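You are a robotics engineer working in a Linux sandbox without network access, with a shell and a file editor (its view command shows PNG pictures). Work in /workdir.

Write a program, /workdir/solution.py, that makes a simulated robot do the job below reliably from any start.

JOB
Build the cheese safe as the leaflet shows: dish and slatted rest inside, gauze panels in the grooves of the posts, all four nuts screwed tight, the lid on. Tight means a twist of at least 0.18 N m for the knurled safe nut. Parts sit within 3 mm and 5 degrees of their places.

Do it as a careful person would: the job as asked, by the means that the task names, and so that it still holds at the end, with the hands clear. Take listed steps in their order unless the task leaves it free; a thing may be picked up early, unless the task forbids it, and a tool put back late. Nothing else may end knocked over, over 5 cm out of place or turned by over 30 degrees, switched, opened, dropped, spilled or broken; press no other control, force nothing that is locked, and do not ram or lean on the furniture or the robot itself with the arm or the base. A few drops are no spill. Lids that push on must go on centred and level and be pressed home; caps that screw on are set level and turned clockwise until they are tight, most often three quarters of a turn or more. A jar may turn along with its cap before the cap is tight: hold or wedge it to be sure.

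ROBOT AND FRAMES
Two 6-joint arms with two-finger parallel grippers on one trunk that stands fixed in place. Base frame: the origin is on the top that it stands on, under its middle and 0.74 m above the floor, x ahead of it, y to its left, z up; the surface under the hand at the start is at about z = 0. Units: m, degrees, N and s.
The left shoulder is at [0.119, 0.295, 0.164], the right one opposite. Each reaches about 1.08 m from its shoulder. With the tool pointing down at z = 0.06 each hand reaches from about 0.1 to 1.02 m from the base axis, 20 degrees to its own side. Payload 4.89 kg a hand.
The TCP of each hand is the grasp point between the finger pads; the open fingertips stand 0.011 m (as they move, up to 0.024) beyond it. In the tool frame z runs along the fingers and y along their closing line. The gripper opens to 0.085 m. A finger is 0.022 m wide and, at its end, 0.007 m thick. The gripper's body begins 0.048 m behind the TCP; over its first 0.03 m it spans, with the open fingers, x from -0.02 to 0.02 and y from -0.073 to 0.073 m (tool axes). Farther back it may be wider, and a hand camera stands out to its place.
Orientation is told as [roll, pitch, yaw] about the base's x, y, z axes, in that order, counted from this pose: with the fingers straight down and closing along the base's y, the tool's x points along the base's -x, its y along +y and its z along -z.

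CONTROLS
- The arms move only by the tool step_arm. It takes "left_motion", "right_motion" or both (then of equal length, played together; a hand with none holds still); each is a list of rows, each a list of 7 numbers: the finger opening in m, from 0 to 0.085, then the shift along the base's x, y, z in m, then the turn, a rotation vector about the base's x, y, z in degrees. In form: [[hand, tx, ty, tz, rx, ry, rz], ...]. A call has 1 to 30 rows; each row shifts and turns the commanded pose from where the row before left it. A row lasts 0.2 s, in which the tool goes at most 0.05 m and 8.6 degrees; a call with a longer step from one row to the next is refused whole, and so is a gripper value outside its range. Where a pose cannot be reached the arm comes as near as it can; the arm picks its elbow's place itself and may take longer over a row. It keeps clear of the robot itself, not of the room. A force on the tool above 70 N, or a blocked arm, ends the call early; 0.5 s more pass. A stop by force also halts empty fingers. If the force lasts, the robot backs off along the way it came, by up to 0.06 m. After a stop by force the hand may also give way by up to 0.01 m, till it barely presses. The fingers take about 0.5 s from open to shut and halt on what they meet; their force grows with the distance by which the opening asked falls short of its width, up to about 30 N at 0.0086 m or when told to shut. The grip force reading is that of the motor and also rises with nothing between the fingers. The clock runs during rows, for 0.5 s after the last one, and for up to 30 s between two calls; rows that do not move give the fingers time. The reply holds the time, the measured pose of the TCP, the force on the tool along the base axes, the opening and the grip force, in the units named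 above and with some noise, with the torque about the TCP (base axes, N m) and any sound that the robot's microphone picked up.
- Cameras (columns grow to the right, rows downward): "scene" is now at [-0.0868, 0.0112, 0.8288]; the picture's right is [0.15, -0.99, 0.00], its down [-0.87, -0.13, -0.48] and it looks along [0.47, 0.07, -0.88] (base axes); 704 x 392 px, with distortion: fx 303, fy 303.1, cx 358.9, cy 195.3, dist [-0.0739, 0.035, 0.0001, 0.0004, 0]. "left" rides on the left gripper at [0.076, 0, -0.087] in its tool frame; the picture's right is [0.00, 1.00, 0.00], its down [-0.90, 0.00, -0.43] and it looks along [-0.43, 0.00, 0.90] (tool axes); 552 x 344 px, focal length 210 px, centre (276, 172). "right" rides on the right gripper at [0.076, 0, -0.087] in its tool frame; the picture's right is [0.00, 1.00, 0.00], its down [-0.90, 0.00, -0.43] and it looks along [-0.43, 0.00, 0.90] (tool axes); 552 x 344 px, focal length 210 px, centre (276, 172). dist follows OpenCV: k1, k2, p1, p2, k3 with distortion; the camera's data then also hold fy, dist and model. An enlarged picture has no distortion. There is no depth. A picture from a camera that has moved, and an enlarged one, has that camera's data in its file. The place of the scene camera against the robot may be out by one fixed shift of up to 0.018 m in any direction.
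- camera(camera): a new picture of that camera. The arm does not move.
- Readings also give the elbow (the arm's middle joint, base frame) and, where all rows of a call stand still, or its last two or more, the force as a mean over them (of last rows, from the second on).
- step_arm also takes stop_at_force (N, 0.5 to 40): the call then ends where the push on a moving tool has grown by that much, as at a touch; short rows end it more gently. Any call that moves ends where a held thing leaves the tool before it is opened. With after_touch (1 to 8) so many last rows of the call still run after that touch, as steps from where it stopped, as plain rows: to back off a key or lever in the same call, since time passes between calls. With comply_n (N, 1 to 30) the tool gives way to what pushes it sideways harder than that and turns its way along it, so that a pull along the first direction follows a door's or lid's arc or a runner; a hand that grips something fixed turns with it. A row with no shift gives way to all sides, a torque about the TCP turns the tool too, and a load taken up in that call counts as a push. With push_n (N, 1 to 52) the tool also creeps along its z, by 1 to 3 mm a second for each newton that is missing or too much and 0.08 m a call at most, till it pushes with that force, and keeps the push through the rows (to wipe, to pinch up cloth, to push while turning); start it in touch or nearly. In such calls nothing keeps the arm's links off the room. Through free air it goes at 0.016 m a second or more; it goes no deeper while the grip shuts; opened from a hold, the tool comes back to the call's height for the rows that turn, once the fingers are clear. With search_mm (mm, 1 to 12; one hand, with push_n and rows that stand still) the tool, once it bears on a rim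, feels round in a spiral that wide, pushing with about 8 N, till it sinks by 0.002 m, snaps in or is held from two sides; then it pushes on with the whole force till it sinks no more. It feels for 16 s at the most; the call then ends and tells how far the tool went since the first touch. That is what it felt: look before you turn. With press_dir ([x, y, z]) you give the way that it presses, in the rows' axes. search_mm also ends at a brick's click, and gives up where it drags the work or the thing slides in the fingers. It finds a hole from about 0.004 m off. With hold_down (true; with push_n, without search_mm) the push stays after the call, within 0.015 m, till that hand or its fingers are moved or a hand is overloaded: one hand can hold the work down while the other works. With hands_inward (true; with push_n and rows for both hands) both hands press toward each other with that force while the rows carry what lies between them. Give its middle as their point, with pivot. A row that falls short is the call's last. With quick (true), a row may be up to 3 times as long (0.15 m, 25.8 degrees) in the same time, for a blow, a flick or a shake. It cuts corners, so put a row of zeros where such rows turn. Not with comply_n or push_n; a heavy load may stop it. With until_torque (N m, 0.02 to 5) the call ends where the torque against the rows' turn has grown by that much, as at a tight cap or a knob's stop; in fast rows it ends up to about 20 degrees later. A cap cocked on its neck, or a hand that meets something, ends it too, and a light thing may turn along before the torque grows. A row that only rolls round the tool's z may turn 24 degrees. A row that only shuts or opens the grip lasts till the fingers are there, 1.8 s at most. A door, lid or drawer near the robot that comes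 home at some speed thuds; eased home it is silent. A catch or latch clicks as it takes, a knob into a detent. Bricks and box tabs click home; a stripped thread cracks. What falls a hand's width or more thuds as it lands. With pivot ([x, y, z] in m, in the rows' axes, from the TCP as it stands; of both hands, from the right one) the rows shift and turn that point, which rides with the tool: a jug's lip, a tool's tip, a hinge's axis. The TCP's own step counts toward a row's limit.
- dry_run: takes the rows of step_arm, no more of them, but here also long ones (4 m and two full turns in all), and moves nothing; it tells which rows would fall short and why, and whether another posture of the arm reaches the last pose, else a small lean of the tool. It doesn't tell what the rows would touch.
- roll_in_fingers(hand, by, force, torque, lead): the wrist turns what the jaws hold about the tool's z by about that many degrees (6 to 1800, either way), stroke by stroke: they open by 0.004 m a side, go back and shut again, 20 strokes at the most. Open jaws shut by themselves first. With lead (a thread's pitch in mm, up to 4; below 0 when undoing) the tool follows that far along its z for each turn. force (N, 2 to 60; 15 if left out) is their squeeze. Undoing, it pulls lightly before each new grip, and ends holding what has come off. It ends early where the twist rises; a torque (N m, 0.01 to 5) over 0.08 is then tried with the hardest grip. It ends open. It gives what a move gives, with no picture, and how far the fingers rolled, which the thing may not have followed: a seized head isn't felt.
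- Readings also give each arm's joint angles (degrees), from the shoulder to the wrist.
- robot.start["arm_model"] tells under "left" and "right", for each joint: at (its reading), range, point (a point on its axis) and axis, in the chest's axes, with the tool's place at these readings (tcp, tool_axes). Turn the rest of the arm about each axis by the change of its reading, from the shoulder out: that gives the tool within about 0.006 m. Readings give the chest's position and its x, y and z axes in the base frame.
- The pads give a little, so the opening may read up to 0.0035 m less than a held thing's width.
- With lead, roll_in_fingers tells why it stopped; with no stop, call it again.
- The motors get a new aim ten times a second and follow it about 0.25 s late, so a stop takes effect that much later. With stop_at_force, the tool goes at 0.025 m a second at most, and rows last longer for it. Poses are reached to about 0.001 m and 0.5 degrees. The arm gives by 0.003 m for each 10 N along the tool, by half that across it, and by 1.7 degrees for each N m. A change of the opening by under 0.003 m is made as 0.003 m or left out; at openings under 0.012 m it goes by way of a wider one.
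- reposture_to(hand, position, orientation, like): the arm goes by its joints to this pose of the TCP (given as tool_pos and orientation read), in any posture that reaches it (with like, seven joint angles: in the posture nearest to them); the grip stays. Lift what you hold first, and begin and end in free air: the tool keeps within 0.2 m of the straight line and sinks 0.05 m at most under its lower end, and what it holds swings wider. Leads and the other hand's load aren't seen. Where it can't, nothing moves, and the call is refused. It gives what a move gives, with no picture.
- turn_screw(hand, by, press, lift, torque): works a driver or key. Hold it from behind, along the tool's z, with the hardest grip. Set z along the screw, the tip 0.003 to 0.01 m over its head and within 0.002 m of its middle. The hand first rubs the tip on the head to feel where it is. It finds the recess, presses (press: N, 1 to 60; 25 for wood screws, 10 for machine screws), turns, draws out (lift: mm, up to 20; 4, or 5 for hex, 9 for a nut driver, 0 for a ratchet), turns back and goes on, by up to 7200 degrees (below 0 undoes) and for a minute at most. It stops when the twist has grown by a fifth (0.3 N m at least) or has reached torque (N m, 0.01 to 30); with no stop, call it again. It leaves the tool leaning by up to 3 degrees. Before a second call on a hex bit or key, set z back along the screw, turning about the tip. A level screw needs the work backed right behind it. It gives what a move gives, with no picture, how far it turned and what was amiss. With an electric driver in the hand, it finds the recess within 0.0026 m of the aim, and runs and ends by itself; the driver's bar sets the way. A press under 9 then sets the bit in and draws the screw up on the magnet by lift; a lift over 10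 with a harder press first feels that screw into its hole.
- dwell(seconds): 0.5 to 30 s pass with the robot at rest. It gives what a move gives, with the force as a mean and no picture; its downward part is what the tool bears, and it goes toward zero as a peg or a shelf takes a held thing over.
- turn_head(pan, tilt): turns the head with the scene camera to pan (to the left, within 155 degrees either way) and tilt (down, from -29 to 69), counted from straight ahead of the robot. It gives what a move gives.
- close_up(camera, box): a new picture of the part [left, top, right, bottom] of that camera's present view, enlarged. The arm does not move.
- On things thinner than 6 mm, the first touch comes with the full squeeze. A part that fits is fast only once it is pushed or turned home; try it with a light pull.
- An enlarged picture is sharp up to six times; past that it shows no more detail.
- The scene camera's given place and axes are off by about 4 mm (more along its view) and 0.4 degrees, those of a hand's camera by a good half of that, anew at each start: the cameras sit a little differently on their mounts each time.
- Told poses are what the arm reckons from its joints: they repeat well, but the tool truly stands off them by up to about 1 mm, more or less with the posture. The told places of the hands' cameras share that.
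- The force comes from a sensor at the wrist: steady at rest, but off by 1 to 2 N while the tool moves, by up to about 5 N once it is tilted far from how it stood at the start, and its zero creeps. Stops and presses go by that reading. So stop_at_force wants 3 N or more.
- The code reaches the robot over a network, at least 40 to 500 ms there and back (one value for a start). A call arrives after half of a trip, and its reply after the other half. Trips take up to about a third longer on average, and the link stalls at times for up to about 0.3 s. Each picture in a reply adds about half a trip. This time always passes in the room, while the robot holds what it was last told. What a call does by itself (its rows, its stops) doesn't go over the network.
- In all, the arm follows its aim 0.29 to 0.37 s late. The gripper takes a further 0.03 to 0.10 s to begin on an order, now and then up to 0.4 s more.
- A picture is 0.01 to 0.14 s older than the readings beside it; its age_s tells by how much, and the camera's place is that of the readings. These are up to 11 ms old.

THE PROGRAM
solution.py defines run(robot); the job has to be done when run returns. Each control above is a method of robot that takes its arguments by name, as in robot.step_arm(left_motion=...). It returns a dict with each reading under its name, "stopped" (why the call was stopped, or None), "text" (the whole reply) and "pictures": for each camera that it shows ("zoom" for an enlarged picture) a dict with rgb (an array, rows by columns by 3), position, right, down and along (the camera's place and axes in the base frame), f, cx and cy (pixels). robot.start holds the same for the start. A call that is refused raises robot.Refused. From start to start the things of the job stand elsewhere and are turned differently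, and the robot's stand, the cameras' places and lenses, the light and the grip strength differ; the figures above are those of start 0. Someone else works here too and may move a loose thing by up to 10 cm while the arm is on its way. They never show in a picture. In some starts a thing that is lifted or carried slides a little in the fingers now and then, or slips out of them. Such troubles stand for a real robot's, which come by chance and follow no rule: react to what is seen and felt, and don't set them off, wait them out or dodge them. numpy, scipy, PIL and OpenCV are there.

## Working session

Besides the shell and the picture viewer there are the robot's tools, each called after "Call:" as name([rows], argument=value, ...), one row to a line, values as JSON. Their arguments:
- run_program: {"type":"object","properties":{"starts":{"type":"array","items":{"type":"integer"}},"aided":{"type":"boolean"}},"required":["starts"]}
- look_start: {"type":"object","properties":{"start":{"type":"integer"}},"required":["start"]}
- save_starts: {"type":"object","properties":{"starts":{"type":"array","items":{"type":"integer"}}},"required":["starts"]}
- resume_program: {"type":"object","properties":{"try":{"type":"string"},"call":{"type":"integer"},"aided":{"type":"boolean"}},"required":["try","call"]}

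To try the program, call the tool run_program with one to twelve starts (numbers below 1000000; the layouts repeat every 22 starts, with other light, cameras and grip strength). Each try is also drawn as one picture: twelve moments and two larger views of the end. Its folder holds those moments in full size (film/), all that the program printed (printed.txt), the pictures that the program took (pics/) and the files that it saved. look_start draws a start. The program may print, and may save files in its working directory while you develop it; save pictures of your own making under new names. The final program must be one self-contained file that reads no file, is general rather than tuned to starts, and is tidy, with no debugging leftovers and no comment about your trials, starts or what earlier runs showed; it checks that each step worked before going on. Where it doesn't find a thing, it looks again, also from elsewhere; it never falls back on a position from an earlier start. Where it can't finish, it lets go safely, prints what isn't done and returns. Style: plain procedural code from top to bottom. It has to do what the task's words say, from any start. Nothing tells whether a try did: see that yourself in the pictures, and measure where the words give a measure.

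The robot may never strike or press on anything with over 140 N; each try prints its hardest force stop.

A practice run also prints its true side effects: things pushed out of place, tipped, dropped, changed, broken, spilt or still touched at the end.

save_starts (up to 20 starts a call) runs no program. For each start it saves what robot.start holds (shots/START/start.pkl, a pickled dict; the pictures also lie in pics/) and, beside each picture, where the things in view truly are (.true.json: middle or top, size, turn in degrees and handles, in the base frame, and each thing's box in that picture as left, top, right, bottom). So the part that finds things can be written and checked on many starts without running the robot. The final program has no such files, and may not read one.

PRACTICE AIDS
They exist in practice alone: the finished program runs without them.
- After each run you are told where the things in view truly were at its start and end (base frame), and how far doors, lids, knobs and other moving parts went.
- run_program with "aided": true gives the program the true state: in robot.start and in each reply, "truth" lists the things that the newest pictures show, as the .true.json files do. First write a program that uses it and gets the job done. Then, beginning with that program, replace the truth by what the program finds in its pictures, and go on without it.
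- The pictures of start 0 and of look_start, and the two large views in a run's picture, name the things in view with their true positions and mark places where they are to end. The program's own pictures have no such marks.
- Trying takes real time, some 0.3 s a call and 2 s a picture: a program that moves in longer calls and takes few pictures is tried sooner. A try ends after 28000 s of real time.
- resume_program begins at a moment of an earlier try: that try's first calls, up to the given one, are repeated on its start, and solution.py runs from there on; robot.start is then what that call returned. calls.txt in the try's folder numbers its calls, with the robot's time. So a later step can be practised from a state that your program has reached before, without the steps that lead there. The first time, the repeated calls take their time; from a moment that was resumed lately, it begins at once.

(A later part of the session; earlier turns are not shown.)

```bash
cd /workdir && ls && cat build.sh && cat src/a_head.py src/b_shapes.py
```

```text
__pycache__
build.sh
core.py
dev.py
exp
lib0.py
mont.py
pics
runs
shots
solution.py
src
start0
t1.py
t_col.py
tab.py
v
#!/bin/bash
# usage: build.sh [experiment file appended after the sources]
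cat src/[a-y]_*.py > core.py
if [ -n "$1" ]; then cat core.py "$@" > solution.py; else cat core.py src/z_run.py > solution.py; fi
python3 -m py_compile solution.py
"""Builds the cheese safe: dish, rest, posts, panels, top frame, nuts and lid, in the leaflet's order.

Every part is found and measured with the hand cameras by fitting its known edges to the pictures.
Poses are 4 x 4 matrices in the base frame; lengths are in metres and angles in degrees.
"""
import cv2
import numpy as np
from scipy.spatial.transform import Rotation

HANDS = ("left", "right")
OTHER = {"left": "right", "right": "left"}
SIDE = {"left": 1.0, "right": -1.0}
X, Y, Z = np.eye(3)
DOWN = np.diag([-1.0, 1.0, -1.0])
OPEN = 0.085

# The state of the job: the robot, its last readings, and the things as they were last seen.
now = {}
things = {}


class Trouble(Exception):
    """A step could not be done."""


# ---------------------------------------------------------------- poses

def unit(v):
    v = np.asarray(v, float)
    return v / np.maximum(np.linalg.norm(v, axis=-1, keepdims=True), 1e-12)


def turn(vector):
    return Rotation.from_rotvec(np.asarray(vector, float), degrees=True).as_matrix()


def turn_vector(R):
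    return Rotation.from_matrix(R).as_rotvec(degrees=True)


def pose(position=(0, 0, 0), R=None, yaw=0.0):
    T = np.eye(4)
    T[:3, :3] = turn(yaw * Z) if R is None else R
    T[:3, 3] = position
    return T


def inverse(T):
    return pose(-T[:3, :3].T @ T[:3, 3], T[:3, :3].T)


def apply(T, points):
    return np.asarray(points, float) @ T[:3, :3].T + T[:3, 3]


def shifted(T, by):
    return pose(T[:3, 3] + by, T[:3, :3])


def raised(T, by):
    return shifted(T, by * Z)


def wrap(angle, period=360.0):
    return (angle + period / 2) % period - period / 2


def yaw_of(T):
    return np.degrees(np.arctan2(T[1, 0], T[0, 0]))


def tilt_of(T):
    return np.degrees(np.arccos(np.clip(T[2, 2], -1, 1)))


def swing(a, b):
    """The shortest turn that takes the direction a to b."""
    axis = np.cross(a, b)
    if np.linalg.norm(axis) < 1e-9:
        axis = np.cross(a, Y if abs(a[1]) < 0.9 else X)
    return turn(unit(axis) * np.degrees(np.arctan2(np.linalg.norm(np.cross(a, b)), np.dot(a, b))))


def pointing(yaw, lean=0.0):
    """Tool axes for fingers down; a positive lean moves the wrist away from the camera's side."""
    return turn(yaw * Z) @ turn(lean * Y) @ DOWN


def apart(A, B):
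    """The distance and the angle between two poses."""
    return np.linalg.norm(A[:3, 3] - B[:3, 3]), np.linalg.norm(turn_vector(A[:3, :3] @ B[:3, :3].T))


# ---------------------------------------------------------------- the parts of the kit
# A part's origin is the middle of its underside. Its solids are boxes and upright cylinders; its
# edges are what the cameras fit: straight lines, level rings, and the outlines of round barrels.

BASE_TOP, SEAT, ROD_TOP = 0.020, 0.014, 0.159
CORNERS = [(0.095, 0.062), (-0.095, 0.062), (-0.095, -0.062), (0.095, -0.062)]
POST_H, PANEL_H, FRAME_H, NUT_H, DISH_H, REST_H = 0.116, 0.109, 0.012, 0.017, 0.019, 0.044
PANEL_LENGTH = {"long": 0.175, "short": 0.109}
BOARD_TOP = 0.008


def box(x, y, hx, hy, z0, z1):
    return [x, y, (z0 + z1) / 2, hx, hy, (z1 - z0) / 2, 0]


def cylinder(x, y, radius, z0, z1):
    return [x, y, (z0 + z1) / 2, radius, radius, (z1 - z0) / 2, 1]


def outline(points):
    return [(points[i - 1], points[i]) for i in range(len(points))]


def rectangle(x, y, hx, hy, z):
    return outline([(x + a * hx, y + b * hy, z) for a, b in ((1, 1), (-1, 1), (-1, -1), (1, -1))])


def box_edges(x, y, hx, hy, z0, z1):
    uprights = [((x + a * hx, y + b * hy, z0), (x + a * hx, y + b * hy, z1)) for a in (-1, 1) for b in (-1, 1)]
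    return rectangle(x, y, hx, hy, z0) + rectangle(x, y, hx, hy, z1) + uprights


def shape(solids, lines=(), rings=(), barrels=(), spacing=0.003):
    points, tangents = [np.zeros((0, 3))], [np.zeros((0, 3))]
    for a, b in lines:
        a, b = np.array(a), np.array(b)
        length = np.linalg.norm(b - a)
        count = int(np.clip(length / spacing, 3, 24))
        margin = min(0.0015 / length, 0.3)
        points.append(a + np.linspace(margin, 1 - margin, count)[:, None] * (b - a))
        tangents.append(np.tile(unit(b - a), (count, 1)))
    for x, y, radius, z in rings:
        a = np.linspace(0, 2 * np.pi, int(np.clip(2 * np.pi * radius / spacing, 16, 48)), endpoint=False)
        points.append(np.c_[x + radius * np.cos(a), y + radius * np.sin(a), 0 * a + z])
        tangents.append(np.c_[-np.sin(a), np.cos(a), 0 * a])
    return {"solids": np.array(solids, float), "points": np.vstack(points), "tangents": np.vstack(tangents),
            "barrels": list(barrels)}


def base_shape():
    lines = rectangle(0, 0, 0.1148, 0.0818, BASE_TOP - 0.0003)
    for x, y in CORNERS:
        lines += rectangle(x, y, 0.0126, 0.0126, BASE_TOP)
    for x in (-0.068, 0.068):
        lines += rectangle(x, 0, 0.0055, 0.0446, BASE_TOP)
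    rods = [cylinder(x, y, 0.003, SEAT, ROD_TOP) for x, y in CORNERS]
    return shape([box(0, 0, 0.115, 0.082, 0, BASE_TOP)] + rods, lines, [(0, 0, 0.0216, BASE_TOP)],
                 [(x, y, 0.003, 0.10, 0.153) for x, y in CORNERS], spacing=0.004)


def post_shape():
    """The grooves face along +x and +y."""
    w, g, d = 0.0118, 0.0035, 0.007
    plan = [(-w, -w), (w, -w), (w, -g), (d, -g), (d, g), (w, g), (w, w), (g, w), (g, d), (-g, d), (-g, w), (-w, w)]
    lines = outline([(x, y, POST_H - 0.0003) for x, y in plan])
    lines += [(a, b) for a, b in outline([(x, y, 0.0003) for x, y in plan]) if w in np.abs(np.add(a, b) / 2)]
    lines += [((x, y, 0.002), (x, y, POST_H - 0.002)) for x, y in plan if w in (abs(x), abs(y))]
    return shape([box(0, 0, 0.012, 0.012, 0, POST_H)], lines, [(0, 0, 0.0036, POST_H)], spacing=0.0015)


def panel_shape(length):
    h, bar = length / 2, 0.012
    lines = box_edges(0, 0, h - 0.0002, 0.0028, 0.0002, PANEL_H - 0.0002)
    for y in (-0.003, 0.003):
        lines += outline([(h - bar, y, bar), (bar - h, y, bar), (bar - h, y, PANEL_H - bar), (h - bar, y, PANEL_H - bar)])
    return shape([box(0, 0, h, 0.003, 0, PANEL_H)], lines)


def rest_shape():
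    solids, lines = [], []
    for y in (-0.036, 0, 0.036):
        solids.append(box(0, y, 0.078, 0.009, 0.036, REST_H))
        lines += box_edges(0, y, 0.0778, 0.0088, 0.0362, REST_H - 0.0002)
    for x in (-0.068, 0.068):
        solids.append(box(x, 0, 0.005, 0.044, 0, 0.036))
        lines += box_edges(x, 0, 0.0048, 0.0438, 0.0002, 0.0358)
    return shape(solids, lines)


def frame_shape():
    solids = [box(0, y, 0.113, 0.0175, 0, FRAME_H) for y in (-0.0625, 0.0625)]
    solids += [box(x, 0, 0.019, 0.045, 0, FRAME_H) for x in (-0.094, 0.094)]
    lines = box_edges(0, 0, 0.1128, 0.0798, 0.0002, FRAME_H - 0.0002) + box_edges(0, 0, 0.075, 0.045, 0, FRAME_H)
    return shape(solids, lines, [(x, y, 0.0037, FRAME_H) for x, y in CORNERS], spacing=0.004)


SHAPES = {
    "base": base_shape(),
    "post": post_shape(),
    "long": panel_shape(PANEL_LENGTH["long"]),
    "short": panel_shape(PANEL_LENGTH["short"]),
    "rest": rest_shape(),
    "frame": frame_shape(),
    "dish": shape([cylinder(0, 0, 0.021, 0, DISH_H)], rings=[(0, 0, 0.0208, DISH_H), (0, 0, 0.0183, DISH_H), (0, 0, 0.0205, 0.001)],
                  barrels=[(0, 0, 0.021, 0.003, 0.016)], spacing=0.002),
    "nut": shape([cylinder(0, 0, 0.0132, 0.006, NUT_H), cylinder(0, 0, 0.009, 0, 0.006)],
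                 rings=[(0, 0, 0.0129, 0.0167), (0, 0, 0.0130, 0.0063), (0, 0, 0.009, 0), (0, 0, 0.0042, NUT_H), (0, 0, 0.0042, 0)],
                 barrels=[(0, 0, 0.0132, 0.007, 0.016), (0, 0, 0.009, 0.001, 0.005)], spacing=0.0015),
    "lid": shape([box(0, 0, 0.081, 0.051, 0.006, 0.012), cylinder(0, 0, 0.012, 0.012, 0.044)],
                 box_edges(0, 0, 0.0808, 0.0508, 0.0062, 0.0118), spacing=0.004),
    "board": shape([box(0, 0, 0.135, 0.14, 0, BOARD_TOP)], rectangle(0, 0, 0.135, 0.14, BOARD_TOP)),
    "leaflet": shape([box(0, 0.025 * k, 0.22, 0.0125, 0, 0.036 * (k + 1)) for k in range(8)]),
    "mast": shape([cylinder(0, 0, 0.075, 0, 0.9)]),
}


def note(name, kind, T):
    things[name] = {"kind": kind, "pose": T}
```

```bash
cd /workdir && cat src/c_arm.py src/d_see.py
```

```text
# ---------------------------------------------------------------- the arms' shape and clearance

WRIST, OFFSET, UPPER, FORE, SHOULDER_Z = 0.2423, 0.134, 0.425, 0.392, 0.164
ROLL_LIMIT = 171.0


def tip_reach(width):
    """How far the fingertips stand beyond the TCP at this opening."""
    return 0.0244 - 0.0572 * (1 - np.sqrt(1 - (width / 0.1144 - 0.087) ** 2))


def posture(hand, T):
    """Where the arm's joints stand for this tool pose, or None when it is out of reach."""
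    side, foot = SIDE[hand], now["foot"][hand]
    wrist = T[:3, 3] - WRIST * T[:3, 2]
    span = np.hypot(*(wrist - foot)[:2])
    if span < OFFSET + 0.012:
        return None
    pan = np.arctan2(wrist[1] - foot[1], wrist[0] - foot[0]) + side * np.arcsin(OFFSET / span)
    out, across = np.array([np.cos(pan), np.sin(pan), 0]), np.array([-np.sin(pan), np.cos(pan), 0])
    link = np.cross(T[:3, 2], across)
    if np.linalg.norm(link) < 0.3:
        return None
    link = unit(link)
    heel = wrist - 0.1 * link
    r, h = (heel - foot) @ out, heel[2] - SHOULDER_Z
    reach = np.hypot(r, h)
    if not 0.15 < reach < 0.80:
        return None
    lift = np.arctan2(h, r) + np.arccos((UPPER ** 2 + reach ** 2 - FORE ** 2) / (2 * UPPER * reach))
    if not -15 < np.degrees(lift) < 170:
        return None
    shoulder = foot + SHOULDER_Z * Z
    return {"pan": np.degrees(pan), "inward": -side * across, "shoulder": shoulder, "wrist": wrist, "heel": heel,
            "elbow": shoulder + UPPER * (np.cos(lift) * out + np.sin(lift) * Z),
            "roll": np.degrees(np.arctan2(-link @ T[:3, 1], -link @ T[:3, 0]))}


def beads(a, b, radius, count):
    """Spheres in a row, each as x, y, z and radius."""
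    return np.c_[np.linspace(a, b, count), np.full(count, radius)]


def hand_spheres(width):
    tip, w = tip_reach(width), width / 2
    spheres = [beads((0, 0, -0.24), (0, 0, -0.12), 0.041, 6), beads((0, -0.02, -0.085), (0, 0.02, -0.085), 0.026, 3),
               beads((0, -0.008, -0.066), (0, 0.008, -0.066), 0.02, 2), beads((-0.045, 0, -0.103), (0.08, 0, -0.1), 0.021, 6)]
    for s in (-1, 1):
        for x in (-0.0075, 0, 0.0075):
            spheres.append(beads((x, s * (w + 0.0035), tip - 0.0035), (x, s * (w + 0.0035), tip - 0.009), 0.0037, 2))
        for x in (-0.005, 0.005):
            spheres.append(beads((x, s * (w + 0.0063), tip - 0.012), (x, s * (w + 0.0063), tip - 0.04), 0.0068, 5))
            spheres.append(beads((x, s * (w + 0.018), tip - 0.052), (x, s * (0.054 + 0.1 * w), -0.058 - 0.5 * w), 0.013, 4))
    return np.vstack(spheres)


def moved(T, spheres):
    return np.c_[apply(T, spheres[:, :3]), spheres[:, 3]]


def arm_spheres(p):
    """The shoulder with the upper arm, and the rest of the arm up to the wrist."""
    s, e, n = p["shoulder"], p["elbow"], p["inward"]
    upper = [beads(s, s + 0.155 * n, 0.062, 7), beads(s + 0.138 * n, e + 0.138 * n, 0.052, 12),
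             beads(s - 0.12 * Z, s - 0.04 * Z, 0.072, 3)]
    lower = [beads(e + 0.15 * n, e, 0.062, 4), beads(e, p["heel"] - 0.127 * n, 0.043, 12),
             beads(p["heel"] - 0.15 * n, p["heel"], 0.044, 5), beads(p["heel"], p["wrist"], 0.046, 4)]
    return np.vstack(upper), np.vstack(lower)


def part_spheres(kind):
    """Spheres that fill a part's solids."""
    spheres = []
    for solid in SHAPES[kind]["solids"]:
        radius = min(solid[3:6].min(), 0.012)
        half = solid[3:6] - radius
        axes = [np.linspace(-h, h, int(np.ceil(2 * h / 0.016)) + 1) for h in half]
        grid = np.stack(np.meshgrid(*axes), -1).reshape(-1, 3)
        if solid[6]:
            grid = grid[np.hypot(grid[:, 0], grid[:, 1]) < half[0] + 1e-6]
        spheres.append(np.c_[grid + solid[:3], np.full(len(grid), radius)])
    return np.vstack(spheres)


def sphere_gap(a, b):
    return (np.linalg.norm(a[:, None, :3] - b[None, :, :3], axis=2) - a[:, 3:] - b[:, 3]).min()


def solids_of(names):
    """The solids of these things: their axes, middles, half sizes, and which of them are round."""
    axes, rows = [np.zeros((0, 3, 3))], [np.zeros((0, 7))]
    for name in names:
        T, solids = things[name]["pose"], SHAPES[things[name]["kind"]]["solids"]
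        axes.append(np.tile(T[:3, :3], (len(solids), 1, 1)))
        rows.append(np.c_[apply(T, solids[:, :3]), solids[:, 3:]])
    rows = np.vstack(rows)
    return np.vstack(axes), rows[:, :3], rows[:, 3:6], rows[:, 6] > 0


def solid_gap(spheres, solids):
    axes, middle, half, is_round = solids
    if not len(middle):
        return 1.0
    local = np.abs((spheres[None, :, :3] - middle[:, None]) @ axes)
    local[is_round, :, 0] = np.hypot(local[is_round, :, 0], local[is_round, :, 1])
    local[is_round, :, 1] = -1
    out = local - half[:, None]
    return (np.linalg.norm(np.maximum(out, 0), axis=2) + np.minimum(out.max(2), 0) - spheres[:, 3]).min()


def clearance(hand, poses, width=None, ignore=(), load=True):
    """The least gap between the arm, with what it holds, and everything else, over these poses."""
    held = now["held"][hand]
    solids = solids_of([n for n in things if n not in ignore and n not in [h and h["name"] for h in now["held"].values()]])
    mine = hand_spheres(now["width"][hand] if width is None else width)
    cargo = moved(held["pose"], part_spheres(things[held["name"]]["kind"])) if held and load else np.zeros((0, 4))
    other = OTHER[hand]
    others = moved(tool(other), hand_spheres(OPEN))
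    if posture(other, tool(other)):
        others = np.vstack([others, *arm_spheres(posture(other, tool(other)))])
    least = 1.0
    for T in poses:
        p = posture(hand, T)
        if p is None or abs(p["roll"]) > ROLL_LIMIT:
            return -1.0
        upper, lower = arm_spheres(p)
        end = moved(T, np.vstack([mine, cargo]))
        everything = np.vstack([upper[:-3], lower, end])
        least = min(least, solid_gap(everything, solids), sphere_gap(end, upper) - 0.005,
                    sphere_gap(everything, others) - 0.02)
        if least < -0.005:
            break
    return least


# ---------------------------------------------------------------- moving

def take_in(reply):
    if "left_tool_pos" in reply:
        now["reply"] = reply
    return reply


def tool(hand):
    reply = now["reply"]
    R = Rotation.from_euler("xyz", reply[hand + "_orientation"], degrees=True).as_matrix()
    return pose(reply[hand + "_tool_pos"], R @ DOWN)


def opening(hand):
    return now["reply"][hand + "_grip_width"]


def force(hand):
    return np.array(now["reply"][hand + "_force"])


def send(hand, poses, still=2, **options):
    """Plays the poses as rows, from where the tool stands. Returns False when the call was stopped."""
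    rows, last = [], tool(hand)
    for T in poses:
        rows.append([now["grip"][hand], *(T[:3, 3] - last[:3, 3]), *turn_vector(T[:3, :3] @ last[:3, :3].T)])
        last = T
    rows += [[now["grip"][hand], 0, 0, 0, 0, 0, 0]] * still
    for first in range(0, len(rows), 30):
        motion = [[float(v) for v in row] for row in rows[first:first + 30]]
        if take_in(now["robot"].step_arm(**{hand + "_motion": motion}, **options))["stopped"]:
            return False
    return True


def paced(curve, step, angle, ease=True):
    """Poses along a curve on 0 to 1, at most this far apart, with a soft start and end."""
    marks = np.linspace(0, 1, 13)
    probes = [curve(t) for t in marks]
    cost = [max(d / step, a / angle, 1e-9) for d, a in (apart(A, B) for A, B in zip(probes, probes[1:]))]
    total = np.r_[0, np.cumsum(cost)]
    count = int(np.ceil(total[-1]))
    weights = [0.5] + [1.0] * (count - 1) + [0.5] if ease and total[-1] > 0.5 else [1.0] * count
    return [curve(t) for t in np.interp(np.cumsum(weights) / sum(weights) * total[-1], total, marks)]


def line(A, B, step=0.04, angle=7.5, ease=True):
    spin = turn_vector(B[:3, :3] @ A[:3, :3].T)
    return paced(lambda t: pose(A[:3, 3] + t * (B[:3, 3] - A[:3, 3]), turn(t * spin) @ A[:3, :3]), step, angle, ease)


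def arc(hand, A, B):
    """The way from A to B round the arm's foot, turning the hand the way that its last joint allows."""
    foot, ends = now["foot"][hand], []
    for T in (A, B):
        p = posture(hand, T)
        if p is None:
            return None
        upright = swing(T[:3, 2], -Z) @ T[:3, :3] @ DOWN
        guess = p["pan"] + p["roll"]
        yaw = guess + wrap(yaw_of(upright) - guess)
        x, y, _ = p["wrist"] - foot
        ends.append(np.r_[np.hypot(x, y), np.arctan2(y, x), T[2, 3], yaw, turn_vector(turn(-yaw * Z) @ T[:3, :3] @ DOWN)])

    def curve(t):
        v = ends[0] + t * (ends[1] - ends[0])
        R = turn(v[3] * Z) @ turn(v[4:]) @ DOWN
        place = foot + v[0] * np.array([np.cos(v[1]), np.sin(v[1]), 0]) + WRIST * R[:, 2]
        return pose((place[0], place[1], v[2]), R)
    return paced(curve, 0.045, 8.2)


def route(hand, goal, start=None):
    """The lowest clear way to the goal: up, across and down. None when there is none."""
    start = tool(hand) if start is None else start
    ends = min(clearance(hand, [start]), clearance(hand, [goal]))
    if clearance(hand, [goal]) < 0:
        return None
    need = min(0.015, ends - 0.002)
    low, high = sorted((start[2, 3], goal[2, 3]))
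    heights = [(start[2, 3], goal[2, 3])] + [(max(z, start[2, 3]), max(z, goal[2, 3])) for z in np.arange(low + 0.04, 0.5, 0.04)]
    for za, zb in heights:
        A, B = raised(start, za - start[2, 3]), raised(goal, zb - goal[2, 3])
        across = arc(hand, A, B)
        if across is None:
            continue
        way = (line(start, A) if za > start[2, 3] else []) + across + (line(B, goal) if zb > goal[2, 3] else [])
        halves = [pose((P[:3, 3] + Q[:3, 3]) / 2, Q[:3, :3]) for P, Q in zip([A] + across, across)]
        if clearance(hand, way) >= need and clearance(hand, halves) >= need:
            return way
    return None


def travel(hand, goal):
    way = route(hand, goal)
    if way is None:
        raise Trouble("the %s arm has no clear way" % hand)
    arrived = send(hand, way)
    distance, angle = apart(tool(hand), goal)
    if not arrived or distance > 0.006 or angle > 2.5:
        raise Trouble("the %s arm did not arrive" % hand)


def set_grip(hand, width):
    now["grip"][hand] = float(np.clip(width, 0, OPEN))
    send(hand, [], still=1)
    now["width"][hand] = opening(hand)


def begin(robot):
    things.clear()
    now.clear()
    now.update(robot=robot, reply=robot.start, held=dict.fromkeys(HANDS), grip=dict.fromkeys(HANDS, OPEN),
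               width=dict.fromkeys(HANDS, OPEN), mount={hand: np.eye(4) for hand in HANDS})
    chest = np.array(robot.start["chest position"]) * (1, 1, 0)
    now["foot"] = {hand: chest + robot.start["arm_model"][hand]["point"][0] for hand in HANDS}
    note("mast", "mast", pose(chest - 0.02 * X))


# ---------------------------------------------------------------- pictures

CAMERA = pose((0.0755, 0, -0.0872), np.c_[(0, 1, 0), (-0.9026, 0, -0.4305), (-0.4305, 0, 0.9026)])
FOCAL, COLUMNS, ROWS = 210.3, 552, 344

# Colours as log brightness, log red over green and log green over blue, counted from the table's: middle and spread.
COLOURS = {
    "brown": ((-0.55, 0.23, 0.22), (0.45, 0.09, 0.20)),
    "pine": ((-0.20, 0.20, 0.35), (0.50, 0.12, 0.20)),
    "green": ((-0.45, -0.27, 0.13), (0.60, 0.13, 0.20)),
    "grey": ((-0.75, -0.06, -0.11), (0.45, 0.09, 0.13)),
    "blue": ((-0.80, -0.65, -0.60), (0.80, 0.35, 0.28)),
}


def as_picture(hand, shot):
    return {"hand": hand, "told": pose(shot["position"], np.c_[shot["right"], shot["down"], shot["along"]]),
            "f": shot["f"], "centre": np.array([shot["cx"], shot["cy"]]) - 0.5, "tool": tool(hand),
            "width": opening(hand), "log": np.log(shot["rgb"].astype(np.float32) + 8), "blurred": {}}


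def picture(hand, points=None, most=5.0):
    """A new picture from a hand's camera, enlarged as far as it still shows these points."""
    if points is not None:
        local = apply(inverse(tool(hand) @ CAMERA @ now["mount"][hand]), points)
        size = np.array([COLUMNS, ROWS])
        uv = np.clip(FOCAL * local[:, :2] / np.maximum(local[:, 2:], 0.02) + size / 2, 0, size)
        half = size / 2 * max(((uv.max(0) - uv.min(0)) / size).max(), 1 / most)
        if half[0] < 0.45 * COLUMNS:
            middle = np.clip((uv.max(0) + uv.min(0)) / 2, half, size - half)
            frame = [int(round(v)) for v in (*(middle - half), *(middle + half))]
            return as_picture(hand, now["robot"].close_up(camera=hand, box=frame)["pictures"]["zoom"])
    return as_picture(hand, now["robot"].camera(camera=hand)["pictures"][hand])


def bounds(kind, T, margin):
    """The corners of a box round a part."""
    solids = SHAPES[kind]["solids"]
    low, high = (solids[:, :3] - solids[:, 3:6]).min(0) - margin, (solids[:, :3] + solids[:, 3:6]).max(0) + margin
    return apply(T, np.stack(np.meshgrid(*np.c_[low, high]), -1).reshape(-1, 3))


def viewpoint(target, distance, yaw, lean, above=0.25):
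    """The tool pose from which the camera has the target at this distance, clear of the fingers."""
    R = pointing(yaw, lean)
    return pose(target - R @ apply(CAMERA, distance * unit([0, -above, 1])), R)


def camera_of(pic):
    return pic["told"] @ now["mount"][pic["hand"]]


def project(pic, points):
    local = apply(inverse(camera_of(pic)), points)
    return pic["f"] * local[..., :2] / np.maximum(local[..., 2:], 1e-3) + pic["centre"]


def on_plane(pic, uv, z):
    """The points at height z that these pixels show."""
    C = camera_of(pic)
    uv = (np.asarray(uv, float) - pic["centre"]) / pic["f"]
    rays = np.concatenate([uv, np.ones_like(uv[..., :1])], -1) @ C[:3, :3].T
    return C[:3, 3] + rays * ((z - C[2, 3]) / np.minimum(rays[..., 2:], -1e-3))


def in_frame(uv, margin=2):
    return (uv[..., 0] > margin) & (uv[..., 0] < COLUMNS - 1 - margin) & (uv[..., 1] > margin) & (uv[..., 1] < ROWS - 1 - margin)


def sample(image, uv):
    return cv2.remap(image, uv.astype(np.float32), None, cv2.INTER_LINEAR, borderMode=cv2.BORDER_REPLICATE)


def blurred(pic, sigma):
    if sigma not in pic["blurred"]:
        pic["blurred"][sigma] = cv2.GaussianBlur(pic["log"], (0, 0), sigma)
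    return pic["blurred"][sigma]


def finger_solids(pic):
    """Boxes round the fingers and the gripper's body, as they stood for this picture."""
    w, tip = pic["width"] / 2, tip_reach(pic["width"])
    rows = [box(0, 0, 0.022, 0.042, -0.11, -0.047)]
    for s in (-1, 1):
        rows += [box(0, s * (w + 0.0035), 0.012, 0.0043, tip - 0.04, tip + 0.001),
                 box(0, s * (w + 0.0065), 0.0095, 0.0075, tip - 0.04, tip - 0.004),
                 box(0, s * (w + 0.015), 0.017, 0.018, tip - 0.062, tip - 0.036),
                 box(0, s * (w / 2 + 0.036), 0.021, w / 2 + 0.03, -0.1, tip - 0.052)]
    rows = np.array(rows)
    return np.tile(pic["tool"][:3, :3], (len(rows), 1, 1)), apply(pic["tool"], rows[:, :3]), rows[:, 3:6], rows[:, 6] > 0


def hidden(eye, points, solids):
    """Which of these points the solids hide from the eye."""
    axes, middle, half, is_round = solids
    if not len(middle):
        return np.zeros(len(points), bool)
    half = (half - 0.0006)[:, None]
    origin = (eye - middle)[:, None] @ axes
    ray = (points - eye)[None] @ axes + 1e-12
    near, far = np.minimum((-half - origin) / ray, (half - origin) / ray), np.maximum((-half - origin) / ray, (half - origin) / ray)
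    a, b = (ray[..., :2] ** 2).sum(2), (ray[..., :2] * origin[..., :2]).sum(2)
    root = b * b - a * ((origin[..., :2] ** 2).sum(2) - half[..., 0] ** 2)
    near[is_round, :, 0] = np.where(root > 0, (-b - np.sqrt(np.abs(root))) / a, 9)[is_round]
    far[is_round, :, 0] = ((-b + np.sqrt(np.abs(root))) / a)[is_round]
    near, far = near.max(2), far.min(2)
    return ((near < far) & (near < 1) & (far > 0)).any(0)


# ---------------------------------------------------------------- fitting a part's edges

def edges_in_view(kind, T, pic, others, keep=None):
    """The edge points of a part that this picture can show, and for each the direction across its edge."""
    model, eye = SHAPES[kind], camera_of(pic)[:3, 3]
    points, tangents = [model["points"]], [model["tangents"]]
    for x, y, radius, z0, z1 in model["barrels"]:
        to_eye = (apply(inverse(T), eye) - (x, y, 0)) * (1, 1, 0)
        lean = radius / max(np.linalg.norm(to_eye), radius * 1.01)
        heights = np.linspace(z0, z1, int(np.clip((z1 - z0) / 0.002, 3, 12)))
        for s in (-1, 1):
            rim = (x, y, 0) + radius * (lean * unit(to_eye) + s * np.sqrt(1 - lean ** 2) * np.cross(Z, unit(to_eye)))
            points.append(rim + heights[:, None] * Z)
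            tangents.append(np.tile(Z, (len(heights), 1)))
    points, tangents = np.vstack(points), np.vstack(tangents)
    if keep is not None:
        points, tangents = points[keep(points)], tangents[keep(points)]
    points, tangents = apply(T, points), tangents @ T[:3, :3].T
    across = np.cross(unit(points - eye), tangents)
    own = model["solids"]
    own = np.tile(T[:3, :3], (len(own), 1, 1)), apply(T, own[:, :3]), own[:, 3:6], own[:, 6] > 0
    seen = in_frame(project(pic, points), 4) & (np.linalg.norm(across, axis=1) > 0.12)
    for solids in (own, finger_solids(pic), others):
        seen[seen] = ~hidden(eye, points[seen], solids)
    return points[seen], unit(across[seen])


def edge_profiles(pic, points, across, reach):
    """How strong an edge the picture shows at each offset from each point; also the offsets and a pixel's size."""
    eye = camera_of(pic)
    pixel = np.median((points - eye[:3, 3]) @ eye[:3, 2]) / pic["f"]
    sigma = 0.8 if reach < 14 * pixel else 1.6
    step = max(0.6 * sigma * pixel, reach / 45)
    count = int(np.ceil(max(reach, 3 * pixel) / step)) + 2
    offsets = np.arange(-count, count + 1) * step
    along = np.cross(across, unit(points - eye[:3, 3]))
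    line_points = points[:, None] + offsets[None, :, None] * across[:, None]
    colour = sum(sample(blurred(pic, sigma), project(pic, line_points + k * pixel * along[:, None])) for k in (-1.5, 0, 1.5)) / 3
    slope = np.gradient(colour, axis=1) * (sigma + 0.8) * pixel / step
    brightness = slope.mean(2, keepdims=True)
    strength = np.sqrt(brightness[..., 0] ** 2 + 2 * ((slope - brightness) ** 2).sum(2))
    return strength * in_frame(project(pic, line_points)), offsets, pixel


def edge_peaks(strength, offsets, count=4):
    """The clearest few edges on each profile: their offsets, and weights from 0 to 1."""
    before, here, after = strength[:, :-2], strength[:, 1:-1], strength[:, 2:]
    floor = np.percentile(strength, 30, axis=1)[:, None]
    height = np.where((here > before) & (here >= after), np.maximum(here - floor, 0), 0)
    where = offsets[1:-1] + 0.5 * (offsets[1] - offsets[0]) * (before - after) / np.minimum(before + after - 2 * here, -1e-9)
    best = np.argsort(-height, axis=1)[:, :count]
    height, where = np.take_along_axis(height, best, 1), np.take_along_axis(where, best, 1)
    return np.where(height > 0, where, 1.0), height ** 2 / (height ** 2 + 0.04 ** 2) * np.sqrt(height / (height[:, :1] + 1e-9))


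def nudged(T, step, pivot):
    """The pose after a small shift and turn (radians) about the pivot."""
    R = Rotation.from_rotvec(step[3:6]).as_matrix()
    return pose(pivot + step[:3] + R @ (T[:3, 3] - pivot), R @ T[:3, :3])


def fit(kind, T, pics, slack, about=None, axes=None, ignore=(), keep=None, calibrate=False):
    """Fits a part's edges to the pictures. Returns its pose and the share of its edges that were found.

    slack says how far the first guess may be off: three shifts and three turns, along the given axes and about the
    given point. With calibrate, the camera's seat on its hand is fitted too.
    """
    others = solids_of([name for name in things if name not in ignore and things[name]["kind"] not in ("leaflet", "mast")])
    pivot = apply(T, SHAPES[kind]["solids"][0, :3]) if about is None else np.array(about)
    spread = np.kron(np.eye(2), np.eye(3) if axes is None else axes) * np.r_[slack[:3], np.radians(slack[3:])]
    spread = np.block([[spread, np.zeros((6, 6))],
                       [np.zeros((6, 6)), np.diag([0.003] * 3 + [0.006] * 3) * (1 if calibrate else 1e-4)]])
    hand, total, share = pics[0]["hand"], np.zeros(12), 0.0
    chance = np.random.default_rng(0)
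    for stage, reach in enumerate((None, 0.005, 0.0025, 0.0015, 0.0015)):
        views = []
        for pic in pics:
            points, across = edges_in_view(kind, T, pic, others, keep)
            if len(points) >= 8:
                C = camera_of(pic)
                effect = np.c_[across, np.cross(points - pivot, across), -across @ C[:3, :3],
                               -np.cross(points - C[:3, 3], across) @ C[:3, :3]] @ spread
                views.append((pic, points, across, effect))
        if not views:
            return T, 0.0
        effect = np.vstack([view[3] for view in views])
        if stage == 0:
            reach = min(2.2 * np.percentile(np.linalg.norm(effect, axis=1), 90), 0.02)
            step = best_guess(views, reach, chance) if reach > 0.003 else np.zeros(12)
        else:
            profiles = [edge_profiles(pic, points, across, reach) for pic, points, across, _ in views]
            peaks = [edge_peaks(strength, offsets) for strength, offsets, _ in profiles]
            where, weight = np.vstack([p[0] for p in peaks]), np.vstack([p[1] for p in peaks])
            pixel = np.concatenate([np.full(len(p[0]), p[2]) for p in profiles])
            tolerance = np.hypot(reach / 5, 0.6 * pixel)[:, None]
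            step = np.zeros(12)
            for _ in range(6):
                match = weight * np.exp(-0.5 * ((where - (effect @ step)[:, None]) / tolerance) ** 2)
                belief = match / (match.sum(1, keepdims=True) + 0.15) / (3 * tolerance) ** 2
                step = np.linalg.solve(effect.T @ (belief.sum(1)[:, None] * effect) + np.eye(12),
                                       effect.T @ (belief * where).sum(1) - total)
            share = match.max(1).mean()
        total += step
        T = nudged(T, spread[:6, :6] @ step[:6], pivot)
        pivot = pivot + spread[:3, :6] @ step[:6]
        if calibrate:
            now["mount"][hand] = now["mount"][hand] @ nudged(np.eye(4), spread[6:, 6:] @ step[6:], np.zeros(3))
    return T, share


def best_guess(views, reach, chance):
    """Of many small changes of a pose, the one that lays most edge points on edges of the pictures."""
    tables = []
    for pic, points, across, effect in views:
        pick = slice(None, None, 1 + len(points) * len(views) // 260)
        strength, offsets, _ = edge_profiles(pic, points[pick], across[pick], reach)
        strength = np.maximum(strength - np.percentile(strength, 40, axis=1)[:, None], 0)
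        tables.append((strength ** 2 / (strength ** 2 + 0.05 ** 2), offsets, effect[pick]))
    guesses = np.zeros((1, 12))
    for scatter, blur in ((1.0, 0.0012), (0.35, 0.0007), (0.12, 0.0004), (0.05, 0.0003)):
        guesses = np.vstack([guesses, guesses[chance.integers(len(guesses), size=2500)] + scatter * chance.normal(size=(2500, 12))])
        score, count = 0.0, 0
        for table, offsets, effect in tables:
            step = offsets[1] - offsets[0]
            table = cv2.GaussianBlur(table.astype(np.float32), (0, 1), blur / step)
            index = np.clip(np.round((guesses @ effect.T - offsets[0]) / step).astype(int), 0, len(offsets) - 1)
            score, count = score + table[np.arange(len(table)), index].sum(1), count + len(table)
        guesses = guesses[np.argsort(-(score / count - 0.003 * (guesses ** 2).sum(1)))[:25]]
    return guesses[0]


# ---------------------------------------------------------------- finding a part on the table

def tints(pic):
    """The picture's colours, counted from the table's."""
    if "tints" not in pic:
        log = blurred(pic, 0.8)
        tint = np.dstack([log.mean(2), log[..., 0] - log[..., 1], log[..., 1] - log[..., 2]])
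        if pic["f"] < 1.05 * FOCAL:
            places = on_plane(pic, np.dstack(np.meshgrid(np.arange(0, COLUMNS, 4), np.arange(0, ROWS, 4))), 0)
            near = tint[::4, ::4][(np.abs(places[..., 0] - 0.33) < 0.33) & (np.abs(places[..., 1] - 0.05) < 0.65)]
            warm = near[(near[:, 1] > 0.02) & (near[:, 2] > 0.04) & (near[:, 2] < 0.45)]
            if len(warm) > 800:
                now["table", pic["hand"]] = np.median(warm[warm[:, 0] > np.percentile(warm[:, 0], 55)], axis=0)
        pic["tints"] = tint - np.float32(now.get(("table", pic["hand"]), (5.0, 0.17, 0.22)))
    return pic["tints"]


def likeness(pic, colour):
    middle, spread = COLOURS[colour]
    return np.exp(-0.5 * (((tints(pic) - middle) / spread) ** 2).sum(2)).astype(np.float32)


def ground_grid(pic, area, z, cell):
    """Points of a level grid over the area, where they lie in the picture, and which of them it shows."""
    xs, ys = np.arange(area[0], area[1], cell), np.arange(area[2], area[3], cell)
    points = np.dstack([*np.meshgrid(xs, ys, indexing="ij"), np.full((len(xs), len(ys)), z)])
    uv = project(pic, points)
    if "open" not in pic:
        coarse = np.dstack(np.meshgrid(np.arange(2, COLUMNS, 4), np.arange(2, ROWS, 4)))
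        rays = np.dstack([(coarse - pic["centre"]) / pic["f"], np.ones(coarse.shape[:2])])
        C = camera_of(pic)
        covered = hidden(C[:3, 3], apply(C, 0.2 * rays.reshape(-1, 3)), finger_solids(pic)).reshape(coarse.shape[:2])
        pic["open"] = cv2.resize(np.float32(~covered), (COLUMNS, ROWS))
    return points, uv, in_frame(uv) & (sample(pic["open"], uv) > 0.9)


def search(kind, pic, area, colour, resting=None, yaws=range(0, 180, 3), count=3):
    """The likeliest poses of a part that rests in the area (x from, x to, y from, y to), from one picture."""
    resting = np.eye(4) if resting is None else resting
    model = SHAPES[kind]
    points, tangents = apply(resting, model["points"]), model["tangents"] @ resting[:3, :3].T
    level = np.abs(tangents[:, 2]) < 0.3
    top = points[level, 2].max()
    level &= points[:, 2] > top - 0.002
    points, tangents = points[level], tangents[level]
    pick = np.linspace(0, len(points) - 1, min(len(points), 90)).astype(int)
    points, tangents = points[pick], tangents[pick]
    radius = np.hypot(points[:, 0], points[:, 1]).max()
    cell = np.clip(radius / 45, 0.001, 0.003)
    pad = int(radius / cell) + 3
    grid, uv, shown = ground_grid(pic, np.array(area) + np.array([-1, 1, -1, 1]) * pad * cell, top, cell)
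    flat = cv2.GaussianBlur(sample(blurred(pic, 0.8), uv), (0, 0), 0.7)
    gx, gy = np.gradient(flat, axis=(0, 1))
    edges = []
    for a in np.radians(np.arange(12) * 15):
        normal, tangent = (np.linalg.norm(gx * np.cos(b) + gy * np.sin(b), axis=2) for b in (a, a + np.pi / 2))
        strength = np.maximum(normal - tangent, 0) * shown
        edges.append(cv2.GaussianBlur(np.float32(strength / (strength + 0.05)), (0, 0), 0.9))
    face = np.random.default_rng(0).uniform(-radius, radius, (6000, 2))
    face = np.c_[face, np.full(len(face), top - 0.003)]
    solids = model["solids"]
    local = np.abs(apply(inverse(resting), face)[:, None] - solids[:, :3]) - solids[:, 3:6]
    face = face[(local < 0).all(2).any(1)][:40]
    paint = sample(likeness(pic, colour), uv) * shown if colour else np.float32(shown)
    size = np.array(shown.shape) - 2 * pad

    def gathered(maps, offsets):
        return sum(m[pad + i:pad + i + size[0], pad + j:pad + j + size[1]] for m, (i, j) in zip(maps, offsets)) / len(offsets)

    best, best_yaw = np.zeros(size, np.float32), np.zeros(size)
    for yaw in yaws:
        R = turn(yaw * Z)
        sector = np.round((np.degrees(np.arctan2(tangents[:, 1], tangents[:, 0])) + yaw + 90) / 15).astype(int) % 12
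        score = gathered([edges[k] for k in sector], np.round((points @ R.T)[:, :2] / cell).astype(int))
        score = score * (0.1 + gathered([paint] * len(face), np.round((face @ R.T)[:, :2] / cell).astype(int)))
        best_yaw[score > best] = yaw
        best = np.maximum(best, score)
    found = []
    for _ in range(count):
        i, j = np.unravel_index(best.argmax(), best.shape)
        found.append(pose(grid[pad + i, pad + j] * (1, 1, 0), yaw=best_yaw[i, j]) @ resting)
        cv2.circle(best, (int(j), int(i)), int(0.015 / cell), 0, -1)
    return found
```

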